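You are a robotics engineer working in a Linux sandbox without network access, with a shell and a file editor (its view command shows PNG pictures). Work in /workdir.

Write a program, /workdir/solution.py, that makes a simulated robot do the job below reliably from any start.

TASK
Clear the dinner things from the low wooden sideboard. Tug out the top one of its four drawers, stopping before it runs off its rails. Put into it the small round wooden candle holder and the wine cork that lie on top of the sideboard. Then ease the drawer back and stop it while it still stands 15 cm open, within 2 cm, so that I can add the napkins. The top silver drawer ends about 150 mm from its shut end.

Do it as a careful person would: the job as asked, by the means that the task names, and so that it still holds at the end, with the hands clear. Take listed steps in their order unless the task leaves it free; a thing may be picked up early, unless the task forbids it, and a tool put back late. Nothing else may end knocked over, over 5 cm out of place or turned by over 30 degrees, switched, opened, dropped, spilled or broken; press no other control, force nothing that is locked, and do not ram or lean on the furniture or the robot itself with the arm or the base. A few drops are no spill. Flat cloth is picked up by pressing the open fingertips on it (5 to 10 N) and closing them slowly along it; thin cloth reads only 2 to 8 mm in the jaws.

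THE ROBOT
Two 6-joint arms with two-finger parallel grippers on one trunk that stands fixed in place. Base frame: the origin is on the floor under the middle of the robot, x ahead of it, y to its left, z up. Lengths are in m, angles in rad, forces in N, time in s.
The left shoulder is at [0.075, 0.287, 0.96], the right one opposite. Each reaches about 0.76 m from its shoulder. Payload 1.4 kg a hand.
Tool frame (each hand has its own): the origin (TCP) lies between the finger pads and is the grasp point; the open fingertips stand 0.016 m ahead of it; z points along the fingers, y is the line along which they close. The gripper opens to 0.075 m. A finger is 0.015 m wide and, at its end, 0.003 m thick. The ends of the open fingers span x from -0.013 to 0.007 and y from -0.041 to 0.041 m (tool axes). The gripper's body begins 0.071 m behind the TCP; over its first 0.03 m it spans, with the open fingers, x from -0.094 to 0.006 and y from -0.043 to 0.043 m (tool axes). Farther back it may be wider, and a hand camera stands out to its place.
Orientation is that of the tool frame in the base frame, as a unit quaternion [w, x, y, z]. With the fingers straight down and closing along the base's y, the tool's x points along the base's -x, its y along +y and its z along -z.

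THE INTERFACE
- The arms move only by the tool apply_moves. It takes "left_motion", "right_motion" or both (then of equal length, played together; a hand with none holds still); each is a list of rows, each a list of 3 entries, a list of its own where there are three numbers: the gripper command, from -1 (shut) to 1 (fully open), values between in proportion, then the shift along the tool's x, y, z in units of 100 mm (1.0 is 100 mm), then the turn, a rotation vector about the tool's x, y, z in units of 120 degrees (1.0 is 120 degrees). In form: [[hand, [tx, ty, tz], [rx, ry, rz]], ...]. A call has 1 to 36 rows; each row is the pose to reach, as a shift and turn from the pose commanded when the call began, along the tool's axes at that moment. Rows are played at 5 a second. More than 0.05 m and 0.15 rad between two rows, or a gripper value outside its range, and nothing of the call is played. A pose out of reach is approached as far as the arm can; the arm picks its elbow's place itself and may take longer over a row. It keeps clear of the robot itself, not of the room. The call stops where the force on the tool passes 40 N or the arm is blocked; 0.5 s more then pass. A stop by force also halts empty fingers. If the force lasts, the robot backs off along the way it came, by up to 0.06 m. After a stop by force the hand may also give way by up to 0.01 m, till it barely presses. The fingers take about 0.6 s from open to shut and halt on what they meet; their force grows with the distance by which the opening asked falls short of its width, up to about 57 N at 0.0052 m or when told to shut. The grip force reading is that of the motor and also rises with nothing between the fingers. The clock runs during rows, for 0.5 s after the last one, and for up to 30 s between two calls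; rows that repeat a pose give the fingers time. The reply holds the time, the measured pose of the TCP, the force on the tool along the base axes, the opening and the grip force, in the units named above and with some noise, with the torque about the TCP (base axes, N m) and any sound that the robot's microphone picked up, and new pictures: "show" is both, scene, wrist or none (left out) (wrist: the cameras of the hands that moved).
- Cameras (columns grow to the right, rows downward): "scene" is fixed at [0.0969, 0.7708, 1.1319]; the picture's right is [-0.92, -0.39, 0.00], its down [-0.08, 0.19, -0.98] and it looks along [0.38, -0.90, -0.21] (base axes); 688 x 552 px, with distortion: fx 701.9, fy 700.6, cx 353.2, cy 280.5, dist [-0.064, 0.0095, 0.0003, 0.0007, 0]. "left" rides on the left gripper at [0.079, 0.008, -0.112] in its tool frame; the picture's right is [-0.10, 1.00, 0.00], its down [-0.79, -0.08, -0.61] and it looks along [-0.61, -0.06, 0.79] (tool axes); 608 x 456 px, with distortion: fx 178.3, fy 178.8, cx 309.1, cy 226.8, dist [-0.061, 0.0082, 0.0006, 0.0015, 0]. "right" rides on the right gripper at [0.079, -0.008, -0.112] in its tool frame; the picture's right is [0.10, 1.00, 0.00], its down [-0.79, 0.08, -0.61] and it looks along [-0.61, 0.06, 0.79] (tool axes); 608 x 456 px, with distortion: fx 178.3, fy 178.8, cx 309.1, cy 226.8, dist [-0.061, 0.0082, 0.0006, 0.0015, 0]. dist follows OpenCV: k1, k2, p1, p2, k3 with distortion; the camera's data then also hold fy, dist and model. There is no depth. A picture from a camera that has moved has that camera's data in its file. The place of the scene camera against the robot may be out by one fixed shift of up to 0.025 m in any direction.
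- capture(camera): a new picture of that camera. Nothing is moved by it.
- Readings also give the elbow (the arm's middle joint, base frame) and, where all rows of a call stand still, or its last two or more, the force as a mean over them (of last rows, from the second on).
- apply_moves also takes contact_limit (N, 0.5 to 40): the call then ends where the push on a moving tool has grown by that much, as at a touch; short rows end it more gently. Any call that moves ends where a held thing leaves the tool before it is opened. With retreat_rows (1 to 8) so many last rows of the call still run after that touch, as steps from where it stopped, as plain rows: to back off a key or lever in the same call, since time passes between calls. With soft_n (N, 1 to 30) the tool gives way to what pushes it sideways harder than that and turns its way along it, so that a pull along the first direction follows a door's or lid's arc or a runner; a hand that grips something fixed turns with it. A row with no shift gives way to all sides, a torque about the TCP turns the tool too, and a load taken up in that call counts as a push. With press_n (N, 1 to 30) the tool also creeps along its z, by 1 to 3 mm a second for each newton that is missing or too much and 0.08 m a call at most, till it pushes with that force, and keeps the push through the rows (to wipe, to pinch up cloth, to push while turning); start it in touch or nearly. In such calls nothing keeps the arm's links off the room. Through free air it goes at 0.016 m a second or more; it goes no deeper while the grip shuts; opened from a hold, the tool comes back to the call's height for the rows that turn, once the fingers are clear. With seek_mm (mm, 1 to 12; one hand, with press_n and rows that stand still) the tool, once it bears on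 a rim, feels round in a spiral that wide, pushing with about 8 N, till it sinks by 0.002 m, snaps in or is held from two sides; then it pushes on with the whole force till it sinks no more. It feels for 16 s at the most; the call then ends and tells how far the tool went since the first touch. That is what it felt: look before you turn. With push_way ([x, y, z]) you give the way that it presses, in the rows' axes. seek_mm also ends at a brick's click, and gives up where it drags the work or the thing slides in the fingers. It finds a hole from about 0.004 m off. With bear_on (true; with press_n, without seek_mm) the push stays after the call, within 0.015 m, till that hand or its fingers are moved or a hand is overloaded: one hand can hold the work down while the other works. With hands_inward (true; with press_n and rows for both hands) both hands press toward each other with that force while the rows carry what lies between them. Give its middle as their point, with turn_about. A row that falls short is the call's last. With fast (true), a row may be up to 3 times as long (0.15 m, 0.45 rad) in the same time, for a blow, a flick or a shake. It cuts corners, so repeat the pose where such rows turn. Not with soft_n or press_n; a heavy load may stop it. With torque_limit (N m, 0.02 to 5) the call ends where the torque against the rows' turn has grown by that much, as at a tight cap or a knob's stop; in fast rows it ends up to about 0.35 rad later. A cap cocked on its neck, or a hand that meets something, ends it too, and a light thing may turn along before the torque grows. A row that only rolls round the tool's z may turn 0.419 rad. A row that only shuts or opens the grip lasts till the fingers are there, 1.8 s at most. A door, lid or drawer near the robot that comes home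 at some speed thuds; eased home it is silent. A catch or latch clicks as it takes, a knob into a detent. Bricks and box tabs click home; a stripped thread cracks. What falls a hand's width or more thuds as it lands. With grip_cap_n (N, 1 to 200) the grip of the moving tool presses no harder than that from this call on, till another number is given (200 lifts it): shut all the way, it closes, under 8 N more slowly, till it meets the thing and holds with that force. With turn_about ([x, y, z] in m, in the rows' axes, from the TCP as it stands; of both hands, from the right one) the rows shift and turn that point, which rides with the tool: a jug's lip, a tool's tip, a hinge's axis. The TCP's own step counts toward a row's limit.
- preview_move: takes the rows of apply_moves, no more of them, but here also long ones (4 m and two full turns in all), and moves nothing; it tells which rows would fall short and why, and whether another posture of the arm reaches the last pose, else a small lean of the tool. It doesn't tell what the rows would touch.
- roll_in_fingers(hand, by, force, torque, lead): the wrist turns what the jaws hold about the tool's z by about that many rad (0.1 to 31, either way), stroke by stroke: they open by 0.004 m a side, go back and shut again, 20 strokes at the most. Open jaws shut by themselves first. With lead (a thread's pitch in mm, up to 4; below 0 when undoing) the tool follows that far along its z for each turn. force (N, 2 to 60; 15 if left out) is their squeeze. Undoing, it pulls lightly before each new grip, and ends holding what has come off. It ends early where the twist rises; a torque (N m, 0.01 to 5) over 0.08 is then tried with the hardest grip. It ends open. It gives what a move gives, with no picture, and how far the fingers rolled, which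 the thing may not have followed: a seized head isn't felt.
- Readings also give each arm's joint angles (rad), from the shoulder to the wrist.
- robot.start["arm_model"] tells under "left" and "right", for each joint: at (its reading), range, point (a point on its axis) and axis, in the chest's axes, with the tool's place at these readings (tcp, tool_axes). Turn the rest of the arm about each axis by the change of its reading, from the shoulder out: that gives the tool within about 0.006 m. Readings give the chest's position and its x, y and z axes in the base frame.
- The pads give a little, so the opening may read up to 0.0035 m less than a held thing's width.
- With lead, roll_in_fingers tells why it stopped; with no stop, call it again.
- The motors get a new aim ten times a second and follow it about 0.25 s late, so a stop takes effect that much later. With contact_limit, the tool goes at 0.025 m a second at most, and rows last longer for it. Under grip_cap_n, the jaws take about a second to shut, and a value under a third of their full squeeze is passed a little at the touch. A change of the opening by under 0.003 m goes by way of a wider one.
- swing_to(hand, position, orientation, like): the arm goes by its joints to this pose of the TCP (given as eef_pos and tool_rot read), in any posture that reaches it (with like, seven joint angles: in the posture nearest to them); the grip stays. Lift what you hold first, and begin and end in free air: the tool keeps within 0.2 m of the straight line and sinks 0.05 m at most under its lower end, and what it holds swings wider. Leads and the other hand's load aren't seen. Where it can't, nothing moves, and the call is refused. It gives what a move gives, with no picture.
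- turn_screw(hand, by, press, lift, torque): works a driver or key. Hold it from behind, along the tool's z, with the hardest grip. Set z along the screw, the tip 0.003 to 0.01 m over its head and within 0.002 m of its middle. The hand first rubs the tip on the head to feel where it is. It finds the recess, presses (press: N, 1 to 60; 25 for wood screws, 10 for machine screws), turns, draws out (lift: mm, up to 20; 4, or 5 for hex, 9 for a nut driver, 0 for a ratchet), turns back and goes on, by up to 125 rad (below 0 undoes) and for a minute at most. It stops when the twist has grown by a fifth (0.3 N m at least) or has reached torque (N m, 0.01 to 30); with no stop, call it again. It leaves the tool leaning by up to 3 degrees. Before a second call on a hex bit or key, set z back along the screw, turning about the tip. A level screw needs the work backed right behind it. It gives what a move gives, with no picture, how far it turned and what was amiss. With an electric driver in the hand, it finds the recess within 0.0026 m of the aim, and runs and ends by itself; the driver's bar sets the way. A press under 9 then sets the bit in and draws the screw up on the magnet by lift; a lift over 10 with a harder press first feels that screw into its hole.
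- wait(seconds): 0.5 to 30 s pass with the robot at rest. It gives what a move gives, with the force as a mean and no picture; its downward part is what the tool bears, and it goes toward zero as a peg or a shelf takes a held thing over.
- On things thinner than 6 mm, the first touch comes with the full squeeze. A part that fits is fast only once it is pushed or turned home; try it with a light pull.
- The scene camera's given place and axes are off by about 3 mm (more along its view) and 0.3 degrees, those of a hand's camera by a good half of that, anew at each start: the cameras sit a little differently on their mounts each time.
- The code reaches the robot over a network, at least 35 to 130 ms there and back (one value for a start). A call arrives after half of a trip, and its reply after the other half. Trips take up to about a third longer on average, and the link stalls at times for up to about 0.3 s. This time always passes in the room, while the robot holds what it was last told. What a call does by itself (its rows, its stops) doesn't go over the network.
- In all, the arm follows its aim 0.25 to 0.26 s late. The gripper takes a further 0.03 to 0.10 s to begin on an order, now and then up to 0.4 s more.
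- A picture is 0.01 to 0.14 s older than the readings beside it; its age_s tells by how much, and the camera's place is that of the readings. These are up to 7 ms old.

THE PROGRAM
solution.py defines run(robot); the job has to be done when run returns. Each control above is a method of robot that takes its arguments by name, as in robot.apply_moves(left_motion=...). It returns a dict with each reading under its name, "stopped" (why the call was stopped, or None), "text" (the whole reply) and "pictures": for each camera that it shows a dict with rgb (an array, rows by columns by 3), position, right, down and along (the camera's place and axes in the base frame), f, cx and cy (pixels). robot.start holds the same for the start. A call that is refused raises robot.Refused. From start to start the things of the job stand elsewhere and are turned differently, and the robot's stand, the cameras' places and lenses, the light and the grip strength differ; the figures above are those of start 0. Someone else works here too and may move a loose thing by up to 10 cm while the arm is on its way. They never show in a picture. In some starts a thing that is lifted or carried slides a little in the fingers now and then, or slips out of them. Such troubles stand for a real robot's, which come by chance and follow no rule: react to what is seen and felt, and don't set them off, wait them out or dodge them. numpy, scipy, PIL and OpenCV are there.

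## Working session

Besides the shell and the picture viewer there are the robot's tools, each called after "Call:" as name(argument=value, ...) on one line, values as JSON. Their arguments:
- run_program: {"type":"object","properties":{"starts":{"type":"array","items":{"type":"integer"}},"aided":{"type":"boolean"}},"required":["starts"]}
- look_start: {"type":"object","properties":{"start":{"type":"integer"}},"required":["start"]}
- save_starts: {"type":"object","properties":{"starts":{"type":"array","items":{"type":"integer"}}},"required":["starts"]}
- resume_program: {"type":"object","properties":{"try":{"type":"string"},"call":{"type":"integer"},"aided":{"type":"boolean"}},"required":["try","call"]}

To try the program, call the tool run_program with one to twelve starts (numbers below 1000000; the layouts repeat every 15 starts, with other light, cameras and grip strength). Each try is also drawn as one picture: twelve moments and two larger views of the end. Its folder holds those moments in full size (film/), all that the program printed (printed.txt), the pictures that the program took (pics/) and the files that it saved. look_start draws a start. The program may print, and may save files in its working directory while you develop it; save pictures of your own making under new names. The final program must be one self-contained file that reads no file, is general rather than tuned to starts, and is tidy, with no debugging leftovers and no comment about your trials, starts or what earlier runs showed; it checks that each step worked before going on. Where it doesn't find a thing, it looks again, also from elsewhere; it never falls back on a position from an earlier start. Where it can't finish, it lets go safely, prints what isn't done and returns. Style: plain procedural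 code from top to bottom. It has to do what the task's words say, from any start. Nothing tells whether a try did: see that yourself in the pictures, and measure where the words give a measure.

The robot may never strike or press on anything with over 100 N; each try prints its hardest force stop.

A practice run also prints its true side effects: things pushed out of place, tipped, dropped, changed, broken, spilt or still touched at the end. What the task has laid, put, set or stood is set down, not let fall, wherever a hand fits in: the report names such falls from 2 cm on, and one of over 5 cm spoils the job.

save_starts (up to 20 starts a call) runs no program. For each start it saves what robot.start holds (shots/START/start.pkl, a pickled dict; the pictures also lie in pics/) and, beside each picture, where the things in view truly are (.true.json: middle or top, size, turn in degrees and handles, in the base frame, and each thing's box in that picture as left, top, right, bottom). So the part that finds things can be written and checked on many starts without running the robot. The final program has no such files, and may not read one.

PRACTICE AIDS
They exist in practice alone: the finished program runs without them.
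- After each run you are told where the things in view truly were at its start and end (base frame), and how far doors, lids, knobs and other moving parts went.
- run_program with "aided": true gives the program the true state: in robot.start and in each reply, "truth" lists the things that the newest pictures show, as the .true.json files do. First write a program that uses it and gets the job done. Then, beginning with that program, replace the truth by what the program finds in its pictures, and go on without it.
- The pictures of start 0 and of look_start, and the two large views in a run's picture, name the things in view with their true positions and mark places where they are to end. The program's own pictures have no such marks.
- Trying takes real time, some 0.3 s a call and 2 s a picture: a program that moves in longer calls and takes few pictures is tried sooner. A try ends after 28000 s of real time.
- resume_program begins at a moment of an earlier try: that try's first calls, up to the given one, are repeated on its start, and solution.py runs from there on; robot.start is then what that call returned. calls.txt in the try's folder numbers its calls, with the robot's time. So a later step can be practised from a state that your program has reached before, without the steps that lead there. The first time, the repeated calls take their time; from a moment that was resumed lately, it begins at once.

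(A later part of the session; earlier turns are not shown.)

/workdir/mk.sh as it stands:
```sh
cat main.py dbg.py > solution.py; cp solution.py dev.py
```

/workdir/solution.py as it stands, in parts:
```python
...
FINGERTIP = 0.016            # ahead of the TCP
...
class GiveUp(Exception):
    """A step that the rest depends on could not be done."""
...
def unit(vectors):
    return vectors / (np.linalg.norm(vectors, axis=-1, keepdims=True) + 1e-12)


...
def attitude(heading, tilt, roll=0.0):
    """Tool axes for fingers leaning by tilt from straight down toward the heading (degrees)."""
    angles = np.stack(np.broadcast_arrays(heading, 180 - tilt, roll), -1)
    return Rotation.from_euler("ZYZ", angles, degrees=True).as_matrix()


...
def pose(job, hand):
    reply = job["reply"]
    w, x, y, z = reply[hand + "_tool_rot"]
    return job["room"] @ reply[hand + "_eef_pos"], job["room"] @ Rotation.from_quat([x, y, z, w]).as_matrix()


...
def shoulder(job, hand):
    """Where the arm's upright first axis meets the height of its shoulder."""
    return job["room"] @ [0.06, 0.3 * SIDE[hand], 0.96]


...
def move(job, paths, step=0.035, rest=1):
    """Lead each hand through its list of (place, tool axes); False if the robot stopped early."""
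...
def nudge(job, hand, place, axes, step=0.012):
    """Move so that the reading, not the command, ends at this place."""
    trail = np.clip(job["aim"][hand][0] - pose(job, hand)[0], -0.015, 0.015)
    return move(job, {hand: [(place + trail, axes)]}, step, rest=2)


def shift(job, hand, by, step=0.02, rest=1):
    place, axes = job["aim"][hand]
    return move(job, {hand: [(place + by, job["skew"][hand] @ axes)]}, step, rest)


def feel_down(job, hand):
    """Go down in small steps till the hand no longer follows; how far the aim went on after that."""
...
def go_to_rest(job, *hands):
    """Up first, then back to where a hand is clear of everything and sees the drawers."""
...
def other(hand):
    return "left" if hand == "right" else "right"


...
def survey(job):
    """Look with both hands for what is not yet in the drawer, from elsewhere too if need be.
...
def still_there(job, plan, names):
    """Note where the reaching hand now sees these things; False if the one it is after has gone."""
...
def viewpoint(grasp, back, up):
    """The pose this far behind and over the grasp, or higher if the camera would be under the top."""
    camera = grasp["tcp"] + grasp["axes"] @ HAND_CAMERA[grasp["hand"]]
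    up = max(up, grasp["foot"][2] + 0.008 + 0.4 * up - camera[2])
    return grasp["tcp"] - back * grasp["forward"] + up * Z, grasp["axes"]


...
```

```bash
cd /workdir && sh mk.sh && cp main.py main_v4.py && tail -5 solution.py
```

```text
    try:
        _run(robot)
    finally:
        open("log.txt", "w").write("\n".join(LINES) + "\n")
        pickle.dump(LOG, open("log.pkl", "wb"))
```

Call:
run_program(starts=[120,121,122,123,124,125,126,127,128,129,130,132])

```text
start 120: the program ran to its end; ended at 161 s after 102 calls; force stops 0; side effects: none; picture: runs/018_start120/film.png
truly, at the start (base frame, m): top silver drawer middle [0.786, -0.05, 0.707], slid to 0.0 (shut 0.0, open 0.31); candle holder middle [0.735, -0.165, 0.838], turned -88.0 degrees; wine cork middle [0.66, -0.002, 0.845], turned -127.0 degrees
truly, at the end (base frame, m): top silver drawer middle [0.639, -0.05, 0.707], slid to 0.1461 (shut 0.0, open 0.31); candle holder middle [0.64, -0.059, 0.705], turned -29.0 degrees; top silver drawer compartment top [0.697, -0.05, 0.692], turned 0.0 degrees; wine cork middle [0.646, -0.006, 0.712], turned -168.0 degrees
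truly, parts that move: top silver drawer slides from 0 (shut) to 310 (open) mm: 0 at the start, 0 to 255.4 on the way, 146.1 at the end; third silver drawer slides from 0 (shut) to 310 (open) mm: 0 at the start, 0 to 0 on the way, 0 at the end; second silver drawer slides from 0 (shut) to 310 (open) mm: 0 at the start, 0 to 0 on the way, 0 at the end
The top drawer stands 143 mm open.
The candle holder is in the drawer.
The wine cork is in the drawer.

start 121: the program ran to its end; ended at 165 s after 103 calls; force stops 0; side effects: none; picture: runs/018_start121/film.png
truly, at the start (base frame, m): top silver drawer middle [0.636, 0.05, 0.707], slid to 0.0 (shut 0.0, open 0.31); candle holder middle [0.688, -0.157, 0.838], turned -118.0 degrees; wine cork middle [0.631, 0.059, 0.845], turned 28.0 degrees
truly, at the end (base frame, m): top silver drawer middle [0.487, 0.05, 0.707], slid to 0.1483 (shut 0.0, open 0.31); candle holder middle [0.461, 0.044, 0.705], turned -61.0 degrees; top silver drawer compartment top [0.545, 0.05, 0.692], turned 0.0 degrees; wine cork middle [0.475, 0.093, 0.712], turned -19.0 degrees; fork middle [0.485, 0.244, 0.693], turned 0.0 degrees; fork middle [0.485, 0.287, 0.693], turned -2.0 degrees; fork middle [0.485, 0.204, 0.693], turned -1.0 degrees; fork middle [0.485, 0.161, 0.693], turned -1.0 degrees; spoon middle [0.485, -0.157, 0.695], turned -1.0 degrees; fork middle [0.485, 0.118, 0.693], turned 0.0 degrees; spoon middle [0.485, -0.103, 0.695], turned -2.0 degrees; spoon middle [0.485, 0.069, 0.695], turned -2.0 degrees
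truly, parts that move: top silver drawer slides from 0 (shut) to 310 (open) mm: 0 at the start, 0 to 217.8 on the way, 148.3 at the end; third silver drawer slides from 0 (shut) to 310 (open) mm: 0 at the start, 0 to 0 on the way, 0 at the end; second silver drawer slides from 0 (shut) to 310 (open) mm: 0 at the start, 0 to 0 on the way, 0 at the end
The top drawer stands 146 mm open.
The candle holder is in the drawer.
The wine cork is in the drawer.

start 122: the program ran to its end; ended at 159 s after 102 calls; force stops 0; side effects: none; picture: runs/018_start122/film.png
truly, at the start (base frame, m): top silver drawer middle [0.786, 0.0, 0.707], slid to 0.0 (shut 0.0, open 0.31); candle holder middle [0.668, -0.071, 0.838], turned 23.0 degrees; wine cork middle [0.753, 0.069, 0.845], turned 88.0 degrees
truly, at the end (base frame, m): top silver drawer middle [0.637, 0.0, 0.707], slid to 0.1483 (shut 0.0, open 0.31); candle holder middle [0.646, 0.044, 0.705], turned 68.0 degrees; top silver drawer compartment top [0.695, 0.0, 0.692], turned 0.0 degrees; wine cork middle [0.631, -0.122, 0.712], turned 26.0 degrees
truly, parts that move: top silver drawer slides from 0 (shut) to 310 (open) mm: 0 at the start, 0 to 256.6 on the way, 148.3 at the end; third silver drawer slides from 0 (shut) to 310 (open) mm: 0 at the start, 0 to 0 on the way, 0 at the end; second silver drawer slides from 0 (shut) to 310 (open) mm: 0 at the start, 0 to 0 on the way, 0 at the end
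The top drawer stands 144 mm open.
The candle holder is in the drawer.
The wine cork is in the drawer.

start 123: the program ran to its end; ended at 191 s after 117 calls; force stops 0; side effects: none; picture: runs/018_start123/film.png
truly, at the start (base frame, m): top silver drawer middle [0.736, -0.05, 0.707], slid to 0.0 (shut 0.0, open 0.31); candle holder middle [0.723, -0.162, 0.838], turned 93.0 degrees; wine cork middle [0.72, -0.047, 0.845], turned -117.0 degrees
truly, at the end (base frame, m): top silver drawer middle [0.589, -0.05, 0.707], slid to 0.1463 (shut 0.0, open 0.31); candle holder middle [0.584, -0.12, 0.705], turned 129.0 degrees; top silver drawer compartment top [0.647, -0.05, 0.692], turned 0.0 degrees; wine cork middle [0.578, -0.066, 0.712], turned -65.0 degrees
truly, parts that move: top silver drawer slides from 0 (shut) to 310 (open) mm: 0 at the start, 0 to 255 on the way, 146.3 at the end; third silver drawer slides from 0 (shut) to 310 (open) mm: 0 at the start, 0 to 0 on the way, 0 at the end; second silver drawer slides from 0 (shut) to 310 (open) mm: 0 at the start, 0 to 0 on the way, 0 at the end
The top drawer stands 145 mm open.
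The candle holder is in the drawer.
The wine cork is in the drawer.

start 124: the program ran to its end; ended at 195 s after 118 calls; force stops 0; side effects: none; picture: runs/018_start124/film.png
truly, at the start (base frame, m): top silver drawer middle [0.786, -0.05, 0.707], slid to 0.0 (shut 0.0, open 0.31); candle holder middle [0.705, -0.108, 0.838], turned -167.0 degrees; wine cork middle [0.694, 0.119, 0.845], turned -173.0 degrees
truly, at the end (base frame, m): top silver drawer middle [0.64, -0.05, 0.707], slid to 0.1457 (shut 0.0, open 0.31); candle holder middle [0.649, -0.114, 0.705], turned -110.0 degrees; top silver drawer compartment top [0.697, -0.05, 0.692], turned 0.0 degrees; wine cork middle [0.628, -0.063, 0.712], turned 134.0 degrees
truly, parts that move: top silver drawer slides from 0 (shut) to 310 (open) mm: 0 at the start, 0 to 257.4 on the way, 145.7 at the end; third silver drawer slides from 0 (shut) to 310 (open) mm: 0 at the start, 0 to 0 on the way, 0 at the end; second silver drawer slides from 0 (shut) to 310 (open) mm: 0 at the start, 0 to 0 on the way, 0 at the end
The top drawer stands 143 mm open.
The candle holder is in the drawer.
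The wine cork is in the drawer.

start 125: the program ran to its end; ended at 162 s after 103 calls; force stops 0; side effects: none; picture: runs/018_start125/film.png
truly, at the start (base frame, m): top silver drawer middle [0.786, -0.05, 0.707], slid to 0.0 (shut 0.0, open 0.31); candle holder middle [0.711, -0.156, 0.838], turned -105.0 degrees; wine cork middle [0.718, -0.046, 0.845], turned -64.0 degrees
truly, at the end (base frame, m): top silver drawer middle [0.64, -0.05, 0.707], slid to 0.1456 (shut 0.0, open 0.31); candle holder middle [0.633, -0.055, 0.705], turned -51.0 degrees; top silver drawer compartment top [0.697, -0.05, 0.692], turned 0.0 degrees; wine cork middle [0.647, -0.127, 0.712], turned -17.0 degrees
truly, parts that move: top silver drawer slides from 0 (shut) to 310 (open) mm: 0 at the start, 0 to 258.2 on the way, 145.6 at the end; third silver drawer slides from 0 (shut) to 310 (open) mm: 0 at the start, 0 to 0 on the way, 0 at the end; second silver drawer slides from 0 (shut) to 310 (open) mm: 0 at the start, 0 to 0 on the way, 0 at the end
The top drawer stands 145 mm open.
The candle holder is in the drawer.
The wine cork is in the drawer.

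start 126: the program ran to its end; ended at 170 s after 108 calls; force stops 0; side effects: none; picture: runs/018_start126/film.png
truly, at the start (base frame, m): top silver drawer middle [0.786, 0.0, 0.707], slid to 0.0 (shut 0.0, open 0.31); candle holder middle [0.721, 0.013, 0.838], turned 35.0 degrees; wine cork middle [0.71, 0.14, 0.845], turned -160.0 degrees
truly, at the end (base frame, m): top silver drawer middle [0.636, 0.0, 0.707], slid to 0.1491 (shut 0.0, open 0.31); candle holder middle [0.645, 0.039, 0.706], turned 86.0 degrees; top silver drawer compartment top [0.694, 0.0, 0.692], turned 0.0 degrees; wine cork middle [0.627, -0.071, 0.712], turned 144.0 degrees
truly, parts that move: top silver drawer slides from 0 (shut) to 310 (open) mm: 0 at the start, 0 to 259.1 on the way, 149.1 at the end; third silver drawer slides from 0 (shut) to 310 (open) mm: 0 at the start, 0 to 0 on the way, 0 at the end; second silver drawer slides from 0 (shut) to 310 (open) mm: 0 at the start, 0 to 0 on the way, 0 at the end
The top drawer stands 147 mm open.
The candle holder is in the drawer.
The wine cork is in the drawer.

start 127: the program ran to its end; ended at 162 s after 101 calls; force stops 0; side effects: none; picture: runs/018_start127/film.png
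truly, at the start (base frame, m): top silver drawer middle [0.786, 0.0, 0.707], slid to 0.0 (shut 0.0, open 0.31); candle holder middle [0.673, 0.019, 0.838], turned 73.0 degrees; wine cork middle [0.748, -0.041, 0.845], turned -26.0 degrees
truly, at the end (base frame, m): top silver drawer middle [0.638, 0.0, 0.707], slid to 0.1477 (shut 0.0, open 0.31); candle holder middle [0.63, -0.074, 0.705], turned 29.0 degrees; top silver drawer compartment top [0.695, 0.0, 0.692], turned 0.0 degrees; wine cork middle [0.642, 0.093, 0.712], turned 38.0 degrees
truly, parts that move: top silver drawer slides from 0 (shut) to 310 (open) mm: 0 at the start, 0 to 258.3 on the way, 147.7 at the end; third silver drawer slides from 0 (shut) to 310 (open) mm: 0 at the start, 0 to 0 on the way, 0 at the end; second silver drawer slides from 0 (shut) to 310 (open) mm: 0 at the start, 0 to 0 on the way, 0 at the end
The top drawer stands 147 mm open.
The candle holder is in the drawer.
The wine cork is in the drawer.

start 128: the program ran to its end; ended at 163 s after 101 calls; force stops 0; side effects: none; picture: runs/018_start128/film.png
truly, at the start (base frame, m): top silver drawer middle [0.786, 0.05, 0.707], slid to 0.0 (shut 0.0, open 0.31); candle holder middle [0.745, -0.118, 0.838], turned 164.0 degrees; wine cork middle [0.734, 0.215, 0.845], turned -84.0 degrees
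truly, at the end (base frame, m): top silver drawer middle [0.638, 0.05, 0.707], slid to 0.1474 (shut 0.0, open 0.31); candle holder middle [0.649, 0.096, 0.705], turned -134.0 degrees; top silver drawer compartment top [0.696, 0.05, 0.692], turned 0.0 degrees; wine cork middle [0.642, -0.019, 0.712], turned -146.0 degrees
truly, parts that move: top silver drawer slides from 0 (shut) to 310 (open) mm: 0 at the start, 0 to 257 on the way, 147.4 at the end; third silver drawer slides from 0 (shut) to 310 (open) mm: 0 at the start, 0 to 0 on the way, 0 at the end; second silver drawer slides from 0 (shut) to 310 (open) mm: 0 at the start, 0 to 0 on the way, 0 at the end
The top drawer stands 145 mm open.
The candle holder is in the drawer.
The wine cork is in the drawer.

start 129: the program ran to its end; ended at 165 s after 104 calls; force stops 0; side effects: none; picture: runs/018_start129/film.png
truly, at the start (base frame, m): top silver drawer middle [0.786, 0.0, 0.707], slid to 0.0 (shut 0.0, open 0.31); candle holder middle [0.704, -0.045, 0.838], turned -175.0 degrees; wine cork middle [0.735, 0.122, 0.845], turned 0.0 degrees
truly, at the end (base frame, m): top silver drawer middle [0.639, 0.0, 0.707], slid to 0.1469 (shut 0.0, open 0.31); candle holder middle [0.629, -0.005, 0.705], turned -128.0 degrees; top silver drawer compartment top [0.696, 0.0, 0.692], turned 0.0 degrees; wine cork middle [0.647, 0.041, 0.712], turned -55.0 degrees
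truly, parts that move: top silver drawer slides from 0 (shut) to 310 (open) mm: 0 at the start, 0 to 257.5 on the way, 146.9 at the end; third silver drawer slides from 0 (shut) to 310 (open) mm: 0 at the start, 0 to 0 on the way, 0 at the end; second silver drawer slides from 0 (shut) to 310 (open) mm: 0 at the start, 0 to 0 on the way, 0 at the end
The top drawer stands 145 mm open.
The candle holder is in the drawer.
The wine cork is in the drawer.

start 130: the program ran to its end; ended at 160 s after 102 calls; force stops 0; side effects: none; picture: runs/018_start130/film.png
truly, at the start (base frame, m): top silver drawer middle [0.736, 0.05, 0.707], slid to 0.0 (shut 0.0, open 0.31); candle holder middle [0.688, -0.07, 0.838], turned -77.0 degrees; wine cork middle [0.652, 0.031, 0.845], turned 84.0 degrees
truly, at the end (base frame, m): top silver drawer middle [0.589, 0.05, 0.707], slid to 0.1464 (shut 0.0, open 0.31); candle holder middle [0.585, 0.048, 0.705], turned -29.0 degrees; top silver drawer compartment top [0.647, 0.05, 0.692], turned 0.0 degrees; wine cork middle [0.591, 0.141, 0.712], turned 41.0 degrees
truly, parts that move: top silver drawer slides from 0 (shut) to 310 (open) mm: 0 at the start, 0 to 258 on the way, 146.4 at the end; third silver drawer slides from 0 (shut) to 310 (open) mm: 0 at the start, 0 to 0 on the way, 0 at the end; second silver drawer slides from 0 (shut) to 310 (open) mm: 0 at the start, 0 to 0 on the way, 0 at the end
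The top drawer stands 145 mm open.
The candle holder is in the drawer.
The wine cork is in the drawer.

start 132: the program ran to its end; ended at 162 s after 100 calls; force stops 0; side effects: none; picture: runs/018_start132/film.png
truly, at the start (base frame, m): top silver drawer middle [0.786, -0.05, 0.707], slid to 0.0 (shut 0.0, open 0.31); candle holder middle [0.718, -0.074, 0.838], turned 107.0 degrees; wine cork middle [0.754, 0.013, 0.845], turned 108.0 degrees
truly, at the end (base frame, m): top silver drawer middle [0.64, -0.05, 0.707], slid to 0.146 (shut 0.0, open 0.31); candle holder middle [0.626, -0.057, 0.705], turned 157.0 degrees; top silver drawer compartment top [0.697, -0.05, 0.692], turned 0.0 degrees; wine cork middle [0.628, -0.009, 0.712], turned 48.0 degrees
truly, parts that move: top silver drawer slides from 0 (shut) to 310 (open) mm: 0 at the start, 0 to 253.1 on the way, 146 at the end; monday lid turns from 0 (shut) to 120 (open) degrees: -0 at the start, -0 to -0 on the way, -0 at the end; third silver drawer slides from 0 (shut) to 310 (open) mm: 0 at the start, 0 to 0 on the way, 0 at the end; second silver drawer slides from 0 (shut) to 310 (open) mm: 0 at the start, 0 to 0 on the way, 0 at the end
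The top drawer stands 142 mm open.
The candle holder is in the drawer.
The wine cork is in the drawer.
```

```bash
cd /workdir && for s in 123 124 126; do echo == $s; grep -v "^   [0-9]\|^look\|^bar" runs/018_start$s/log.txt | awk '!/^(plan|touch)/ || $6<100' | uniq | cut -c1-125; done; grep -c '!!' runs/018*/log.txt; grep -h "seen drawer" runs/018*/log.txt | awk '{printf "%s %s; ", $4,$6}'
```

```text
== 123
open by reading 0.26
seen survey top candle holder 2.285 [ 0.722 -0.16   0.829] 
seen survey top wine cork 1.739 [ 0.723 -0.047  0.828] 
plan right candle holder cost 0.2 swing 0 tilt 50 roll 0 tip 0.009 past 0.014 cam 0.020 spare 0.011
plan left wine cork cost 35.3 swing 20 tilt 68 roll -20 tip 0.021 past 0.003 cam 0.004 spare 0.004
plan right wine cork cost 3.4 swing 0 tilt 58 roll 0 tip 0.029 past 0.014 cam 0.017 spare 0.004
seen close right candle holder 3.089 [ 0.787 -0.094  0.832] 
seen close right wine cork 1.519 [ 0.734 -0.038  0.833] 
plan right wine cork cost 10.9 swing -5 tilt 60 roll 0 tip 0.029 past 0.010 cam 0.011 spare 0.001
seen close right candle holder 2.993 [ 0.791 -0.094  0.831] 
seen close right wine cork 1.712 [ 0.724 -0.048  0.832] 
plan right wine cork cost 3.9 swing -5 tilt 58 roll 0 tip 0.029 past 0.014 cam 0.017 spare 0.004
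seen close right wine cork 2.32 [ 0.728 -0.045  0.833] 
plan right wine cork cost 6.5 swing -5 tilt 60 roll 0 tip 0.029 past 0.014 cam 0.011 spare 0.003
spot [ 0.471 -0.057  0.701] clutter 0.097 1.0
release [ 0.471 -0.057  0.696] floor 0.701
seen drawer right wine cork 2.142 [ 0.471 -0.056  0.697] 
seen survey top candle holder 2.757 [ 0.788 -0.093  0.828] 
touch right candle holder cost 0.8 swing 5 tilt 70 roll -60 past 0.4 cam 0.022 spare 0.009
seen close right candle holder 1.708 [ 0.788 -0.092  0.832] 
touch right candle holder cost 0.9 swing 10 tilt 70 roll -60 past 0.4 cam 0.022 spare 0.009
seen close right candle holder 1.996 [ 0.722 -0.112  0.835] 
plan right candle holder cost 0.9 swing 0 tilt 52 roll 0 tip 0.009 past 0.014 cam 0.015 spare 0.006
seen close right candle holder 1.757 [ 0.722 -0.112  0.828] 
plan right candle holder cost 0.7 swing 0 tilt 52 roll 0 tip 0.009 past 0.014 cam 0.015 spare 0.008
seen close right candle holder 2.5 [ 0.721 -0.114  0.832] 
plan right candle holder cost 1.0 swing 0 tilt 52 roll 0 tip 0.009 past 0.014 cam 0.015 spare 0.006
spot [ 0.471 -0.121  0.701] clutter 0.193 1.0
release [ 0.473 -0.121  0.696] floor 0.701
seen drawer right candle holder 1.241 [ 0.47  -0.129  0.703] 
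open by reading 0.151
open by sight [0.146 0.144]
== 124
open by reading 0.261
seen survey top candle holder 1.655 [ 0.705 -0.11   0.819] 
seen survey top wine cork 1.887 [0.698 0.115 0.819] 
plan left candle holder cost 6.2 swing 0 tilt 80 roll 0 tip 0.009 past 0.014 cam 0.021 spare 0.005
plan right candle holder cost 0.3 swing 0 tilt 52 roll 0 tip 0.009 past 0.014 cam 0.053 spare 0.012
plan left wine cork cost 0.1 swing 0 tilt 48 roll 0 tip 0.013 past 0.014 cam 0.059 spare 0.008
plan right wine cork cost 7.6 swing 0 tilt 80 roll 0 tip 0.017 past 0.014 cam 0.026 spare 0.003
seen close right candle holder 2.669 [ 0.775 -0.09   0.817] 
seen close right wine cork 2.134 [0.692 0.106 0.821] 
plan left wine cork cost 0.1 swing 0 tilt 48 roll 0 tip 0.013 past 0.014 cam 0.064 spare 0.011
plan right wine cork cost 5.0 swing 0 tilt 76 roll 0 tip 0.013 past 0.014 cam 0.036 spare 0.006
plan left wine cork cost 0.1 swing 0 tilt 48 roll 0 tip 0.013 past 0.014 cam 0.064 spare 0.011
plan right wine cork cost 5.0 swing 0 tilt 76 roll 0 tip 0.013 past 0.014 cam 0.036 spare 0.006
seen close left candle holder 3.651 [ 0.769 -0.079  0.823] 
seen close left wine cork 1.445 [0.694 0.124 0.823] 
plan left wine cork cost 0.1 swing 0 tilt 48 roll 0 tip 0.013 past 0.014 cam 0.059 spare 0.009
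seen close left wine cork 1.991 [0.698 0.127 0.822] 
plan left wine cork cost 0.3 swing 0 tilt 50 roll 0 tip 0.013 past 0.014 cam 0.056 spare 0.014
spot [ 0.513 -0.054  0.693] clutter 0.162 0.974
release [ 0.517 -0.056  0.691] floor 0.693
seen drawer left wine cork 2.717 [ 0.518 -0.057  0.692] 
seen survey top candle holder 1.948 [ 0.775 -0.09   0.82 ] 
touch right candle holder cost 0.6 swing 10 tilt 68 roll -60 past 0.4 cam 0.027 spare 0.011
seen close right candle holder 1.5 [ 0.78  -0.092  0.817] 
touch right candle holder cost 0.9 swing 10 tilt 70 roll -60 past 0.4 cam 0.022 spare 0.010
seen close right candle holder 1.971 [ 0.77  -0.094  0.813] 
plan right candle holder cost 29.1 swing -15 tilt 70 roll 5 tip 0.013 past 0.003 cam 0.005 spare 0.006
seen close right candle holder 2.473 [ 0.77  -0.095  0.815] 
plan right candle holder cost 25.7 swing -15 tilt 68 roll 5 tip 0.013 past 0.006 cam 0.004 spare 0.001
seen close right candle holder 2.578 [ 0.771 -0.094  0.815] 
plan right candle holder cost 29.8 swing -15 tilt 70 roll 5 tip 0.013 past 0.003 cam 0.004 spare 0.007
spot [ 0.529 -0.129  0.692] clutter 0.213 1.0
release [ 0.533 -0.129  0.691] floor 0.692
seen drawer right candle holder 1.3 [ 0.526 -0.138  0.698] 
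open by reading 0.149
open by sight [0.143 0.142]
== 126
open by reading 0.26
seen survey top candle holder 1.999 [0.715 0.008 0.822] 
seen survey top wine cork 1.479 [0.712 0.136 0.822] 
plan left candle holder cost 1.5 swing 0 tilt 62 roll 0 tip 0.009 past 0.014 cam 0.030 spare 0.012
plan right candle holder cost 2.6 swing 0 tilt 68 roll 0 tip 0.009 past 0.014 cam 0.025 spare 0.011
plan left wine cork cost 0.1 swing 0 tilt 48 roll 0 tip 0.013 past 0.014 cam 0.042 spare 0.007
seen close left candle holder 3.047 [ 0.68  -0.029  0.836] 
seen close left wine cork 2.42 [0.714 0.136 0.837] 
plan left candle holder cost 0.7 swing 0 tilt 56 roll 0 tip 0.009 past 0.014 cam 0.062 spare 0.010
plan right candle holder cost 0.5 swing 0 tilt 54 roll 0 tip 0.009 past 0.014 cam 0.068 spare 0.012
plan left wine cork cost 0.1 swing 0 tilt 48 roll 0 tip 0.013 past 0.014 cam 0.043 spare 0.007
plan left candle holder cost 0.7 swing 0 tilt 56 roll 0 tip 0.009 past 0.014 cam 0.062 spare 0.010
plan right candle holder cost 0.5 swing 0 tilt 54 roll 0 tip 0.009 past 0.014 cam 0.068 spare 0.012
plan left wine cork cost 0.1 swing 0 tilt 48 roll 0 tip 0.013 past 0.014 cam 0.043 spare 0.007
seen close right candle holder 1.861 [ 0.68  -0.028  0.822] 
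seen close right wine cork 1.996 [0.707 0.129 0.819] 
plan right candle holder cost 0.5 swing 0 tilt 54 roll 0 tip 0.009 past 0.014 cam 0.066 spare 0.014
seen close right candle holder 3.031 [ 0.683 -0.025  0.819] 
plan right candle holder cost 0.5 swing 0 tilt 54 roll 0 tip 0.009 past 0.014 cam 0.063 spare 0.009
spot [0.529 0.028 0.696] clutter 0.211 0.754
release [0.533 0.033 0.688] floor 0.696
seen drawer right candle holder 1.398 [0.534 0.03  0.695] 
seen survey top wine cork 1.621 [0.712 0.134 0.822] 
plan left wine cork cost 0.1 swing 0 tilt 48 roll 0 tip 0.013 past 0.014 cam 0.042 spare 0.008
seen close left wine cork 1.8 [0.709 0.138 0.834] 
plan left wine cork cost 0.1 swing 0 tilt 48 roll 0 tip 0.013 past 0.014 cam 0.048 spare 0.015
seen close left wine cork 2.59 [0.715 0.136 0.835] 
plan left wine cork cost 0.1 swing 0 tilt 48 roll 0 tip 0.013 past 0.014 cam 0.042 spare 0.007
spot [ 0.515 -0.08   0.702] clutter 0.119 0.973
release [ 0.515 -0.082  0.701] floor 0.702
seen drawer left wine cork 3.083 [ 0.517 -0.082  0.701] 
open by reading 0.152
open by sight [0.148 0.146]
runs/018_start120/log.txt:0
runs/018_start121/log.txt:0
runs/018_start122/log.txt:0
runs/018_start123/log.txt:0
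runs/018_start124/log.txt:0
runs/018_start125/log.txt:0
runs/018_start126/log.txt:0
runs/018_start127/log.txt:0
runs/018_start128/log.txt:0
runs/018_start129/log.txt:0
runs/018_start130/log.txt:0
runs/018_start132/log.txt:0
candle 2.098; wine 2.653; candle 1.206; wine 2.728; candle 1.163; wine 2.78; wine 2.142; candle 1.241; wine 2.717; candle 1.3; candle 1.349; wine 2.025; candle 1.398; wine 3.083; candle 2.996; wine 2.479; candle 1.036; wine 2.516; candle 1.119; wine 3.117; candle 1.037; wine 2.417; candle 1.242; wine 2.381; 
```

View /workdir/runs/018_start121/film.png

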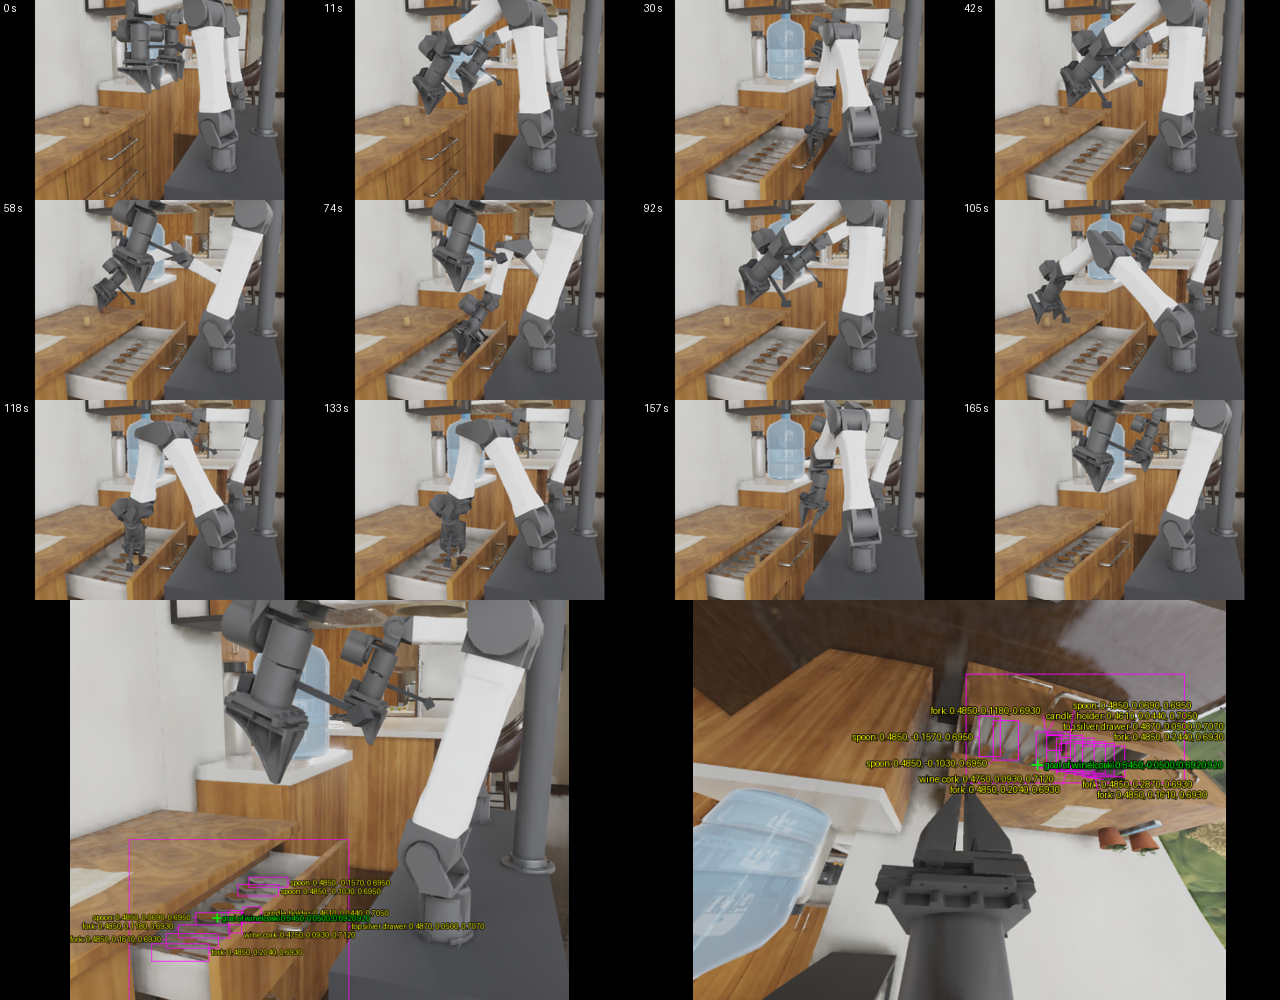

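```bash
cd /workdir && cat > x6.py <<'E'


def true_of(job, name):
    return [t for t in job["reply"]["truth"] if t["name"] == name][0]
def tilt_now(job, hand):
    return np.degrees(np.arccos(-(job["skew"][hand] @ pose(job, hand)[1])[2, 2]))
def open_drawer(job):
    name = "candle holder"
    survey(job)
    job["on_top"].pop("wine cork", None)
    hand = "right"
    rng = np.random.default_rng(int(job["reply"]["pictures"][hand]["rgb"].sum()))
    go_to_rest(job, other(hand)); job["jaws"][hand] = 0.002
    out = open("res.txt", "w")
    def mk(tilt, roll, past):
        foot = job["bar"][hand] + job["on_top"][name]["foot"]
        outward = foot - shoulder(job, hand); f = unit(outward * (X + Y))
        head = np.degrees(np.arctan2(f[1], f[0])) - 10 * np.sin(np.radians(roll))
        axes = attitude(head, tilt, roll)
        return dict(hand=hand, name=name, foot=foot, forward=f, axes=axes, head=head, r=np.linalg.norm(outward[:2]), tcp=foot + .0235 * Z + past * .0205 * f - FINGERTIP * axes[:, 2])
    for k in range(8):
        roll = rng.choice([-60, 60, -90, 90, -75]); past = rng.choice([-.3, 0, .3]); var = k % 4
        t = mk(64, 60 * np.sign(roll), 0)
        move(job, {hand: [viewpoint(mk(50, 0, 0), 0.06, 0.12), viewpoint(t, 0.03, 0.035)]}, 0.03)
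        still_there(job, t, [name])
        if name not in job["on_top"]: break
        t = mk(64, 90 * np.sign(roll), 0); f = t["forward"]
        if t["r"] < .735:
            tcp = t["foot"] + 0.009 * Z - 0.035 * f - FINGERTIP * t["axes"][:, 2]
            nudge(job, hand, tcp + 0.04 * Z, t["axes"]); nudge(job, hand, tcp, t["axes"]); nudge(job, hand, tcp, t["axes"])
            shift(job, hand, (.745 - t["r"] + 0.016) * f, 0.006)
            shift(job, hand, -0.02 * f + 0.05 * Z)
        t = mk(68, roll, past)
        move(job, {hand: [(job["aim"][hand][0] * (X + Y) + (t["tcp"][2] + .035) * Z, t["axes"])]})
        still_there(job, t, [name])
        if name not in job["on_top"]: break
        a = np.array(true_of(job, name)["centre"])
        t = mk(70, roll, past); f = t["forward"]
        nudge(job, hand, *viewpoint(t, 0, 0.015), 0.005); feel_down(job, hand)
        p = pose(job, hand)[0]; tip = p + FINGERTIP * t["axes"][:, 2] - t["foot"]; t0 = tilt_now(job, hand)
        aim = job["aim"][hand][0]
        ax2 = attitude(t["head"], 60 if var & 2 else 70, roll)
        mid = aim - 0.025 * f + (0.012 * Z if var & 1 else 0) + FINGERTIP * (t["axes"][:, 2] - ax2[:, 2])
        move(job, {hand: [(mid, ax2), (mid - 0.025 * f, ax2)]}, 0.005)
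        q = pose(job, hand)[0]; t1 = tilt_now(job, hand)
        shift(job, hand, 0.05 * Z, 0.015)
        still_there(job, t, [name]); T = true_of(job, name); b = np.array(T["centre"])
        s = np.cross(Z, f)
        print("var %d roll %3d past %4.1f tip %3.0f %3.0f %3.0f err %3.0f %3.0f tilt %.1f %.1f hand %3.0f dz %3.0f thing %3.0f %3.0f tipped %s" % (var, roll, past, tip @ f * 1e3, tip @ s * 1e3, tip[2] * 1e3, (t["foot"] - a) @ f * 1e3, (t["foot"] - a) @ s * 1e3, t0, t1, (p - q) @ f * 1e3, (q - p)[2] * 1e3, (a - b) @ f * 1e3, (a - b) @ s * 1e3, T.get("tilt")), file=out, flush=True)
        if name not in job["on_top"] or T.get("tilt", 0) > 20: break
    raise GiveUp("test")
E
sh mk.sh; cat x6.py >> solution.py
```

```text
(no output)
```

Call:
run_program(starts=[90,124,84,83,133,134,135,139], aided=true)

```text
start 90: the program ran to its end; ended at 265 s after 171 calls; force stops 0; side effects: none; picture: runs/019_start90/film.png
truly, at the start (base frame, m): top silver drawer middle [0.786, -0.05, 0.707], slid to 0.0 (shut 0.0, open 0.31); candle holder middle [0.735, -0.165, 0.838], turned -88.0 degrees; wine cork middle [0.66, -0.002, 0.845], turned -127.0 degrees
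truly, at the end (base frame, m): top silver drawer middle [0.786, -0.05, 0.707], slid to 0.0 (shut 0.0, open 0.31); candle holder middle [0.788, -0.147, 0.838], turned -82.0 degrees; wine cork middle [0.66, -0.002, 0.845], turned -127.0 degrees
truly, parts that move: top silver drawer slides from 0 (shut) to 310 (open) mm: 0 at the start, 0 to 0 on the way, 0 at the end; third silver drawer slides from 0 (shut) to 310 (open) mm: 0 at the start, 0 to 0 on the way, 0 at the end
Not done: the top drawer is not left 150 mm open (test).
Not done: the candle holder is still on the sideboard.
Not done: the wine cork was not seen in the drawer.

start 124: the program ran to its end; ended at 271 s after 179 calls; force stops 0; side effects: none; picture: runs/019_start124/film.png
truly, at the start (base frame, m): top silver drawer middle [0.786, -0.05, 0.707], slid to 0.0 (shut 0.0, open 0.31); candle holder middle [0.705, -0.108, 0.838], turned -167.0 degrees; wine cork middle [0.694, 0.119, 0.845], turned -173.0 degrees
truly, at the end (base frame, m): top silver drawer middle [0.786, -0.05, 0.707], slid to 0.0 (shut 0.0, open 0.31); candle holder middle [0.779, -0.077, 0.838], turned -164.0 degrees; wine cork middle [0.694, 0.119, 0.845], turned -173.0 degrees
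truly, parts that move: top silver drawer slides from 0 (shut) to 310 (open) mm: 0 at the start, 0 to 0 on the way, 0 at the end; third silver drawer slides from 0 (shut) to 310 (open) mm: 0 at the start, 0 to 0 on the way, 0 at the end; second silver drawer slides from 0 (shut) to 310 (open) mm: 0 at the start, 0 to 0 on the way, 0 at the end
Not done: the top drawer is not left 150 mm open (test).
Not done: the candle holder is still on the sideboard.
Not done: the wine cork was not seen in the drawer.

start 84: the program ran to its end; ended at 262 s after 176 calls; force stops 0; side effects: none; picture: runs/019_start84/film.png
truly, at the start (base frame, m): top silver drawer middle [0.786, 0.0, 0.707], slid to 0.0 (shut 0.0, open 0.31); candle holder middle [0.704, -0.045, 0.838], turned -175.0 degrees; wine cork middle [0.735, 0.122, 0.845], turned 0.0 degrees
truly, at the end (base frame, m): top silver drawer middle [0.786, 0.0, 0.707], slid to 0.0 (shut 0.0, open 0.31); candle holder middle [0.752, -0.027, 0.838], turned -177.0 degrees; wine cork middle [0.735, 0.122, 0.845], turned 0.0 degrees
truly, parts that move: top silver drawer slides from 0 (shut) to 310 (open) mm: 0 at the start, 0 to 0 on the way, 0 at the end; third silver drawer slides from 0 (shut) to 310 (open) mm: 0 at the start, 0 to 0 on the way, 0 at the end
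Not done: the top drawer is not left 150 mm open (test).
Not done: the candle holder is still on the sideboard.
Not done: the wine cork was not seen in the drawer.

start 83: the program ran to its end; ended at 305 s after 202 calls; force stops 0; side effects: none; picture: runs/019_start83/film.png
truly, at the start (base frame, m): top silver drawer middle [0.786, 0.05, 0.707], slid to 0.0 (shut 0.0, open 0.31); candle holder middle [0.745, -0.118, 0.838], turned 164.0 degrees; wine cork middle [0.734, 0.215, 0.845], turned -84.0 degrees
truly, at the end (base frame, m): top silver drawer middle [0.786, 0.05, 0.707], slid to 0.0 (shut 0.0, open 0.31); candle holder middle [0.753, -0.174, 0.838], turned 152.0 degrees; wine cork middle [0.734, 0.215, 0.845], turned -84.0 degrees
truly, parts that move: top silver drawer slides from 0 (shut) to 310 (open) mm: 0 at the start, 0 to 0 on the way, 0 at the end; third silver drawer slides from 0 (shut) to 310 (open) mm: 0 at the start, 0 to 0 on the way, 0 at the end
Not done: the top drawer is not left 150 mm open (test).
Not done: the candle holder is still on the sideboard.
Not done: the wine cork was not seen in the drawer.

start 133: the program ran to its end; ended at 302 s after 192 calls; force stops 0; side effects: none; picture: runs/019_start133/film.png
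truly, at the start (base frame, m): top silver drawer middle [0.786, 0.0, 0.707], slid to 0.0 (shut 0.0, open 0.31); candle holder middle [0.673, -0.191, 0.838], turned -87.0 degrees; wine cork middle [0.689, 0.089, 0.845], turned -158.0 degrees
truly, at the end (base frame, m): top silver drawer middle [0.786, 0.0, 0.707], slid to 0.0 (shut 0.0, open 0.31); candle holder middle [0.803, -0.195, 0.838], turned -118.0 degrees; wine cork middle [0.689, 0.089, 0.845], turned -158.0 degrees
truly, parts that move: top silver drawer slides from 0 (shut) to 310 (open) mm: 0 at the start, 0 to 0 on the way, 0 at the end; third silver drawer slides from 0 (shut) to 310 (open) mm: 0 at the start, 0 to 0 on the way, 0 at the end
Not done: the top drawer is not left 150 mm open (test).
Not done: the candle holder is still on the sideboard.
Not done: the wine cork was not seen in the drawer.

start 134: the program ran to its end; ended at 286 s after 175 calls; force stops 0; side effects: none; picture: runs/019_start134/film.png
truly, at the start (base frame, m): top silver drawer middle [0.786, 0.0, 0.707], slid to 0.0 (shut 0.0, open 0.31); candle holder middle [0.696, -0.204, 0.838], turned 61.0 degrees; wine cork middle [0.715, 0.131, 0.845], turned 75.0 degrees
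truly, at the end (base frame, m): top silver drawer middle [0.786, 0.0, 0.707], slid to 0.0 (shut 0.0, open 0.31); candle holder middle [0.782, -0.184, 0.838], turned 84.0 degrees; wine cork middle [0.715, 0.131, 0.845], turned 75.0 degrees
truly, parts that move: top silver drawer slides from 0 (shut) to 310 (open) mm: 0 at the start, 0 to 0 on the way, 0 at the end; third silver drawer slides from 0 (shut) to 310 (open) mm: 0 at the start, 0 to 0 on the way, 0 at the end
Not done: the top drawer is not left 150 mm open (test).
Not done: the candle holder is still on the sideboard.
Not done: the wine cork was not seen in the drawer.

start 135: the program ran to its end; ended at 281 s after 186 calls; force stops 0; side effects: none; picture: runs/019_start135/film.png
truly, at the start (base frame, m): top silver drawer middle [0.786, -0.05, 0.707], slid to 0.0 (shut 0.0, open 0.31); candle holder middle [0.735, -0.165, 0.838], turned -88.0 degrees; wine cork middle [0.66, -0.002, 0.845], turned -127.0 degrees
truly, at the end (base frame, m): top silver drawer middle [0.786, -0.05, 0.707], slid to 0.0 (shut 0.0, open 0.31); candle holder middle [0.783, -0.162, 0.838], turned -99.0 degrees; wine cork middle [0.66, -0.002, 0.845], turned -127.0 degrees
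truly, parts that move: top silver drawer slides from 0 (shut) to 310 (open) mm: 0 at the start, 0 to 0 on the way, 0 at the end; third silver drawer slides from 0 (shut) to 310 (open) mm: 0 at the start, 0 to 0 on the way, 0 at the end
Not done: the top drawer is not left 150 mm open (test).
Not done: the candle holder is still on the sideboard.
Not done: the wine cork was not seen in the drawer.

start 139: the program ran to its end; ended at 43 s after 28 calls; force stops 0; side effects: none; picture: runs/019_start139/film.png
truly, at the start (base frame, m): top silver drawer middle [0.786, -0.05, 0.707], slid to 0.0 (shut 0.0, open 0.31); candle holder middle [0.705, -0.108, 0.838], turned -167.0 degrees; wine cork middle [0.694, 0.119, 0.845], turned -173.0 degrees
truly, at the end (base frame, m): top silver drawer middle [0.786, -0.05, 0.707], slid to 0.0 (shut 0.0, open 0.31); candle holder middle [0.684, -0.192, 0.838], turned -166.0 degrees; wine cork middle [0.694, 0.119, 0.845], turned -173.0 degrees
truly, parts that move: top silver drawer slides from 0 (shut) to 310 (open) mm: 0 at the start, 0 to 0 on the way, 0 at the end; third silver drawer slides from 0 (shut) to 310 (open) mm: 0 at the start, 0 to 0 on the way, 0 at the end
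Not done: the top drawer is not left 150 mm open (test).
Not done: the candle holder was not seen in the drawer.
Not done: the wine cork was not seen in the drawer.
```

```bash
cd /workdir && grep . runs/019*/res.txt | sed 's/runs.019_start//; s/.res.txt:/ /' | sort -k3,3n -k5,5n -k7,7n | sed 's/ tipped 0//' 
```

```text
124 var 0 roll -90 past  0.3 tip  10   0  19 err   1  -8 tilt 71.4 69.5 hand  54 dz -23 thing  13   0
124 var 0 roll -75 past  0.0 tip   2   1  21 err   1  -6 tilt 72.2 70.4 hand  52 dz -23 thing  -2   2
90 var 0 roll -75 past  0.3 tip  11  -1  25 err  -6 -11 tilt 71.3 69.4 hand  52 dz -24 thing  10   1
134 var 0 roll -60 past -0.3 tip   1  -2  29 err  -2  -4 tilt 71.3 69.5 hand  53 dz -25 thing   3   5
84 var 0 roll  60 past -0.3 tip  -6  -1  28 err  -2   6 tilt 72.3 70.3 hand  51 dz -24 thing  -2  -0
135 var 0 roll  60 past  0.0 tip   1  -2  -1 err -15  14 tilt 71.1 72.9 hand  44 dz  -1 thing  -1   0
134 var 0 roll  60 past  0.3 tip   6  -2  32 err   2   4 tilt 70.7 72.5 hand  44 dz  -0 thing  34  -2
135 var 0 roll  90 past -0.3 tip  -4  -0  24 err  -1  10 tilt 71.1 69.1 hand  53 dz -24 thing   3  -1
83 var 0 roll  90 past -0.3 tip  -5  -2   6 err -21  11 tilt 71.3 73.2 hand  45 dz   2 thing  -3   1
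83 var 0 roll  90 past  0.0 tip   2   0  41 err   5  -6 tilt 71.7 73.1 hand  45 dz  -1 thing  44  -0
90 var 0 roll  90 past  0.0 tip   0  -2  -2 err -16   7 tilt 71.3 72.5 hand  45 dz  -4 thing  -1   0
133 var 0 roll  90 past  0.3 tip   8   2  30 err  -1   2 tilt 71.5 73.2 hand  46 dz  -1 thing  45  -0
133 var 0 roll  90 past  0.3 tip   8   3  31 err  -1  -1 tilt 71.1 73.1 hand  45 dz  -0 thing  42   1
84 var 0 roll  90 past  0.3 tip  10  -0  27 err  -1   2 tilt 71.9 73.6 hand  45 dz  -1 thing  34  -1
135 var 1 roll -90 past  0.0 tip   3   2  20 err   3  -2 tilt 71.3 68.7 hand  54 dz -16 thing   4   1
84 var 1 roll -75 past  0.0 tip   3  -1  30 err   7   9 tilt 72.1 71.9 hand  49 dz   0 thing  42  -1
135 var 1 roll -75 past  0.3 tip   8   4  25 err  -4  -4 tilt 72.2 69.0 hand  55 dz -18 thing   1  -0
124 var 1 roll -60 past  0.0 tip   2  -1  41 err  10  -2 tilt 71.1 68.5 hand  56 dz -17 thing   0   0
83 var 1 roll -60 past  0.0 tip   2   0  32 err  -2   2 tilt 71.8 72.1 hand  48 dz   1 thing  45   1
84 var 1 roll -60 past  0.0 tip   2   1  34 err   6   7 tilt 72.4 72.6 hand  48 dz   0 thing  35   1
124 var 1 roll -60 past  0.3 tip  15   2  27 err   4  -4 tilt 71.8 71.0 hand  51 dz  -7 thing  16  -1
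133 var 1 roll -60 past  0.3 tip  13  -0  29 err  -2  -1 tilt 71.4 71.6 hand  49 dz   0 thing  45   1
134 var 1 roll  60 past -0.3 tip  -6  -2  31 err   1   7 tilt 70.5 67.9 hand  54 dz -14 thing  -0  -1
133 var 1 roll  60 past  0.0 tip   5   1  30 err  -5   5 tilt 71.2 68.2 hand  55 dz -21 thing  20  -1
83 var 1 roll  60 past  0.3 tip  12   1  31 err  -4   7 tilt 71.4 71.6 hand  47 dz   1 thing  45  -1
90 var 1 roll  60 past  0.3 tip   7  -0  26 err  -1   1 tilt 71.0 69.0 hand  52 dz -13 thing  15  -1
134 var 1 roll  90 past -0.3 tip  -4   0  31 err   7   1 tilt 70.5 67.9 hand  53 dz -13 thing   5   0
90 var 1 roll  90 past  0.0 tip   2  -2  18 err  -3   7 tilt 71.6 68.8 hand  54 dz -15 thing   3  -2
90 var 2 roll -90 past -0.3 tip  -6  -1  21 err  -1  -6 tilt 71.0 59.0 hand  52 dz -21 thing  -1  -1
124 var 2 roll -75 past -0.3 tip  -1  -1  -3 err  -3 -12 tilt 71.9 64.1 hand  41 dz   2 thing  -9  -2
134 var 2 roll -60 past -0.3 tip  -2   0  30 err   0  -2 tilt 70.0 58.3 hand  52 dz -22 thing   0   1
83 var 2 roll -60 past  0.0 tip   8  -1  29 err  -3   1 tilt 72.3 64.1 hand  42 dz   1 thing  48   3
133 var 2 roll -60 past  0.3 tip   8  -0  29 err  -1  -1 tilt 73.1 65.1 hand  41 dz   1 thing  40   4
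83 var 2 roll -60 past  0.3 tip  13  -1  30 err  -3   2 tilt 72.2 63.6 hand  43 dz   0 thing  47   3
135 var 2 roll  60 past -0.3 tip   2   0  30 err  -2   6 tilt 72.2 60.3 hand  50 dz -21 thing  -0  -1
90 var 2 roll  60 past -0.3 tip  -3  -1  26 err  -0   2 tilt 71.3 59.5 hand  52 dz -21 thing  -0  -1
124 var 2 roll  60 past  0.0 tip   3   2  30 err   7  -1 tilt 71.5 59.9 hand  51 dz -22 thing   0   0
84 var 2 roll  60 past  0.0 tip   7  -1  28 err  -3   6 tilt 71.3 63.1 hand  42 dz   1 thing  27  -2
84 var 2 roll  90 past -0.3 tip  -5  -1  26 err  -0   1 tilt 72.3 60.2 hand  50 dz -22 thing   1   1
133 var 2 roll  90 past  0.0 tip   2   0  28 err  -4   5 tilt 71.7 60.0 hand  50 dz -22 thing  17  -1
134 var 2 roll  90 past  0.0 tip   1  -0  29 err   1   7 tilt 70.4 58.3 hand  51 dz -22 thing   3  -0
135 var 2 roll  90 past  0.0 tip   3  -1  24 err  -1   9 tilt 71.5 59.7 hand  50 dz -21 thing   1  -0
124 var 3 roll -90 past  0.0 tip   2   2  19 err   2  -6 tilt 72.5 59.8 hand  53 dz -15 thing   1  -0
133 var 3 roll -90 past  0.0 tip   2   0  24 err  -6  -1 tilt 71.5 58.7 hand  52 dz -13 thing  12   1
90 var 3 roll -75 past -0.3 tip  -6   1  26 err  -0  -5 tilt 71.0 59.1 hand  52 dz -10 thing  -2   0
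84 var 3 roll -75 past  0.0 tip   3   1  24 err  -6   1 tilt 72.7 60.4 hand  52 dz -12 thing   2   0
83 var 3 roll -75 past  0.3 tip   9  -2  30 err  -0   4 tilt 72.0 61.8 hand  45 dz   2 thing  48   1
124 var 3 roll -60 past -0.3 tip  -2  -0  25 err   2  -5 tilt 72.3 59.6 hand  54 dz -15 thing   1  -0
84 var 3 roll -60 past  0.0 tip   2  -1  29 err  -4   2 tilt 72.2 60.1 hand  52 dz -12 thing   2   0
135 var 3 roll -60 past  0.3 tip  10   1  28 err   8  -4 tilt 71.8 59.2 hand  55 dz -15 thing   5   2
133 var 3 roll  60 past -0.3 tip   1  -0  29 err  -7   4 tilt 73.5 60.8 hand  53 dz -16 thing   4  -1
83 var 3 roll  60 past  0.0 tip   6   1  31 err  -7   7 tilt 71.8 61.9 hand  46 dz   2 thing  36  -4
134 var 3 roll  60 past  0.3 tip  14   1  29 err   2   8 tilt 71.4 59.2 hand  51 dz -11 thing  15  -2
135 var 3 roll  90 past -0.3 tip  -1  -0  24 err  -0   5 tilt 71.8 59.1 hand  54 dz -16 thing   0   0
134 var 3 roll  90 past  0.0 tip   1  -1  29 err   2   4 tilt 71.2 58.1 hand  53 dz -17 thing   5  -1
90 var 3 roll  90 past  0.0 tip   0  -2  17 err  -1   2 tilt 71.4 58.8 hand  54 dz -13 thing   2  -0
```

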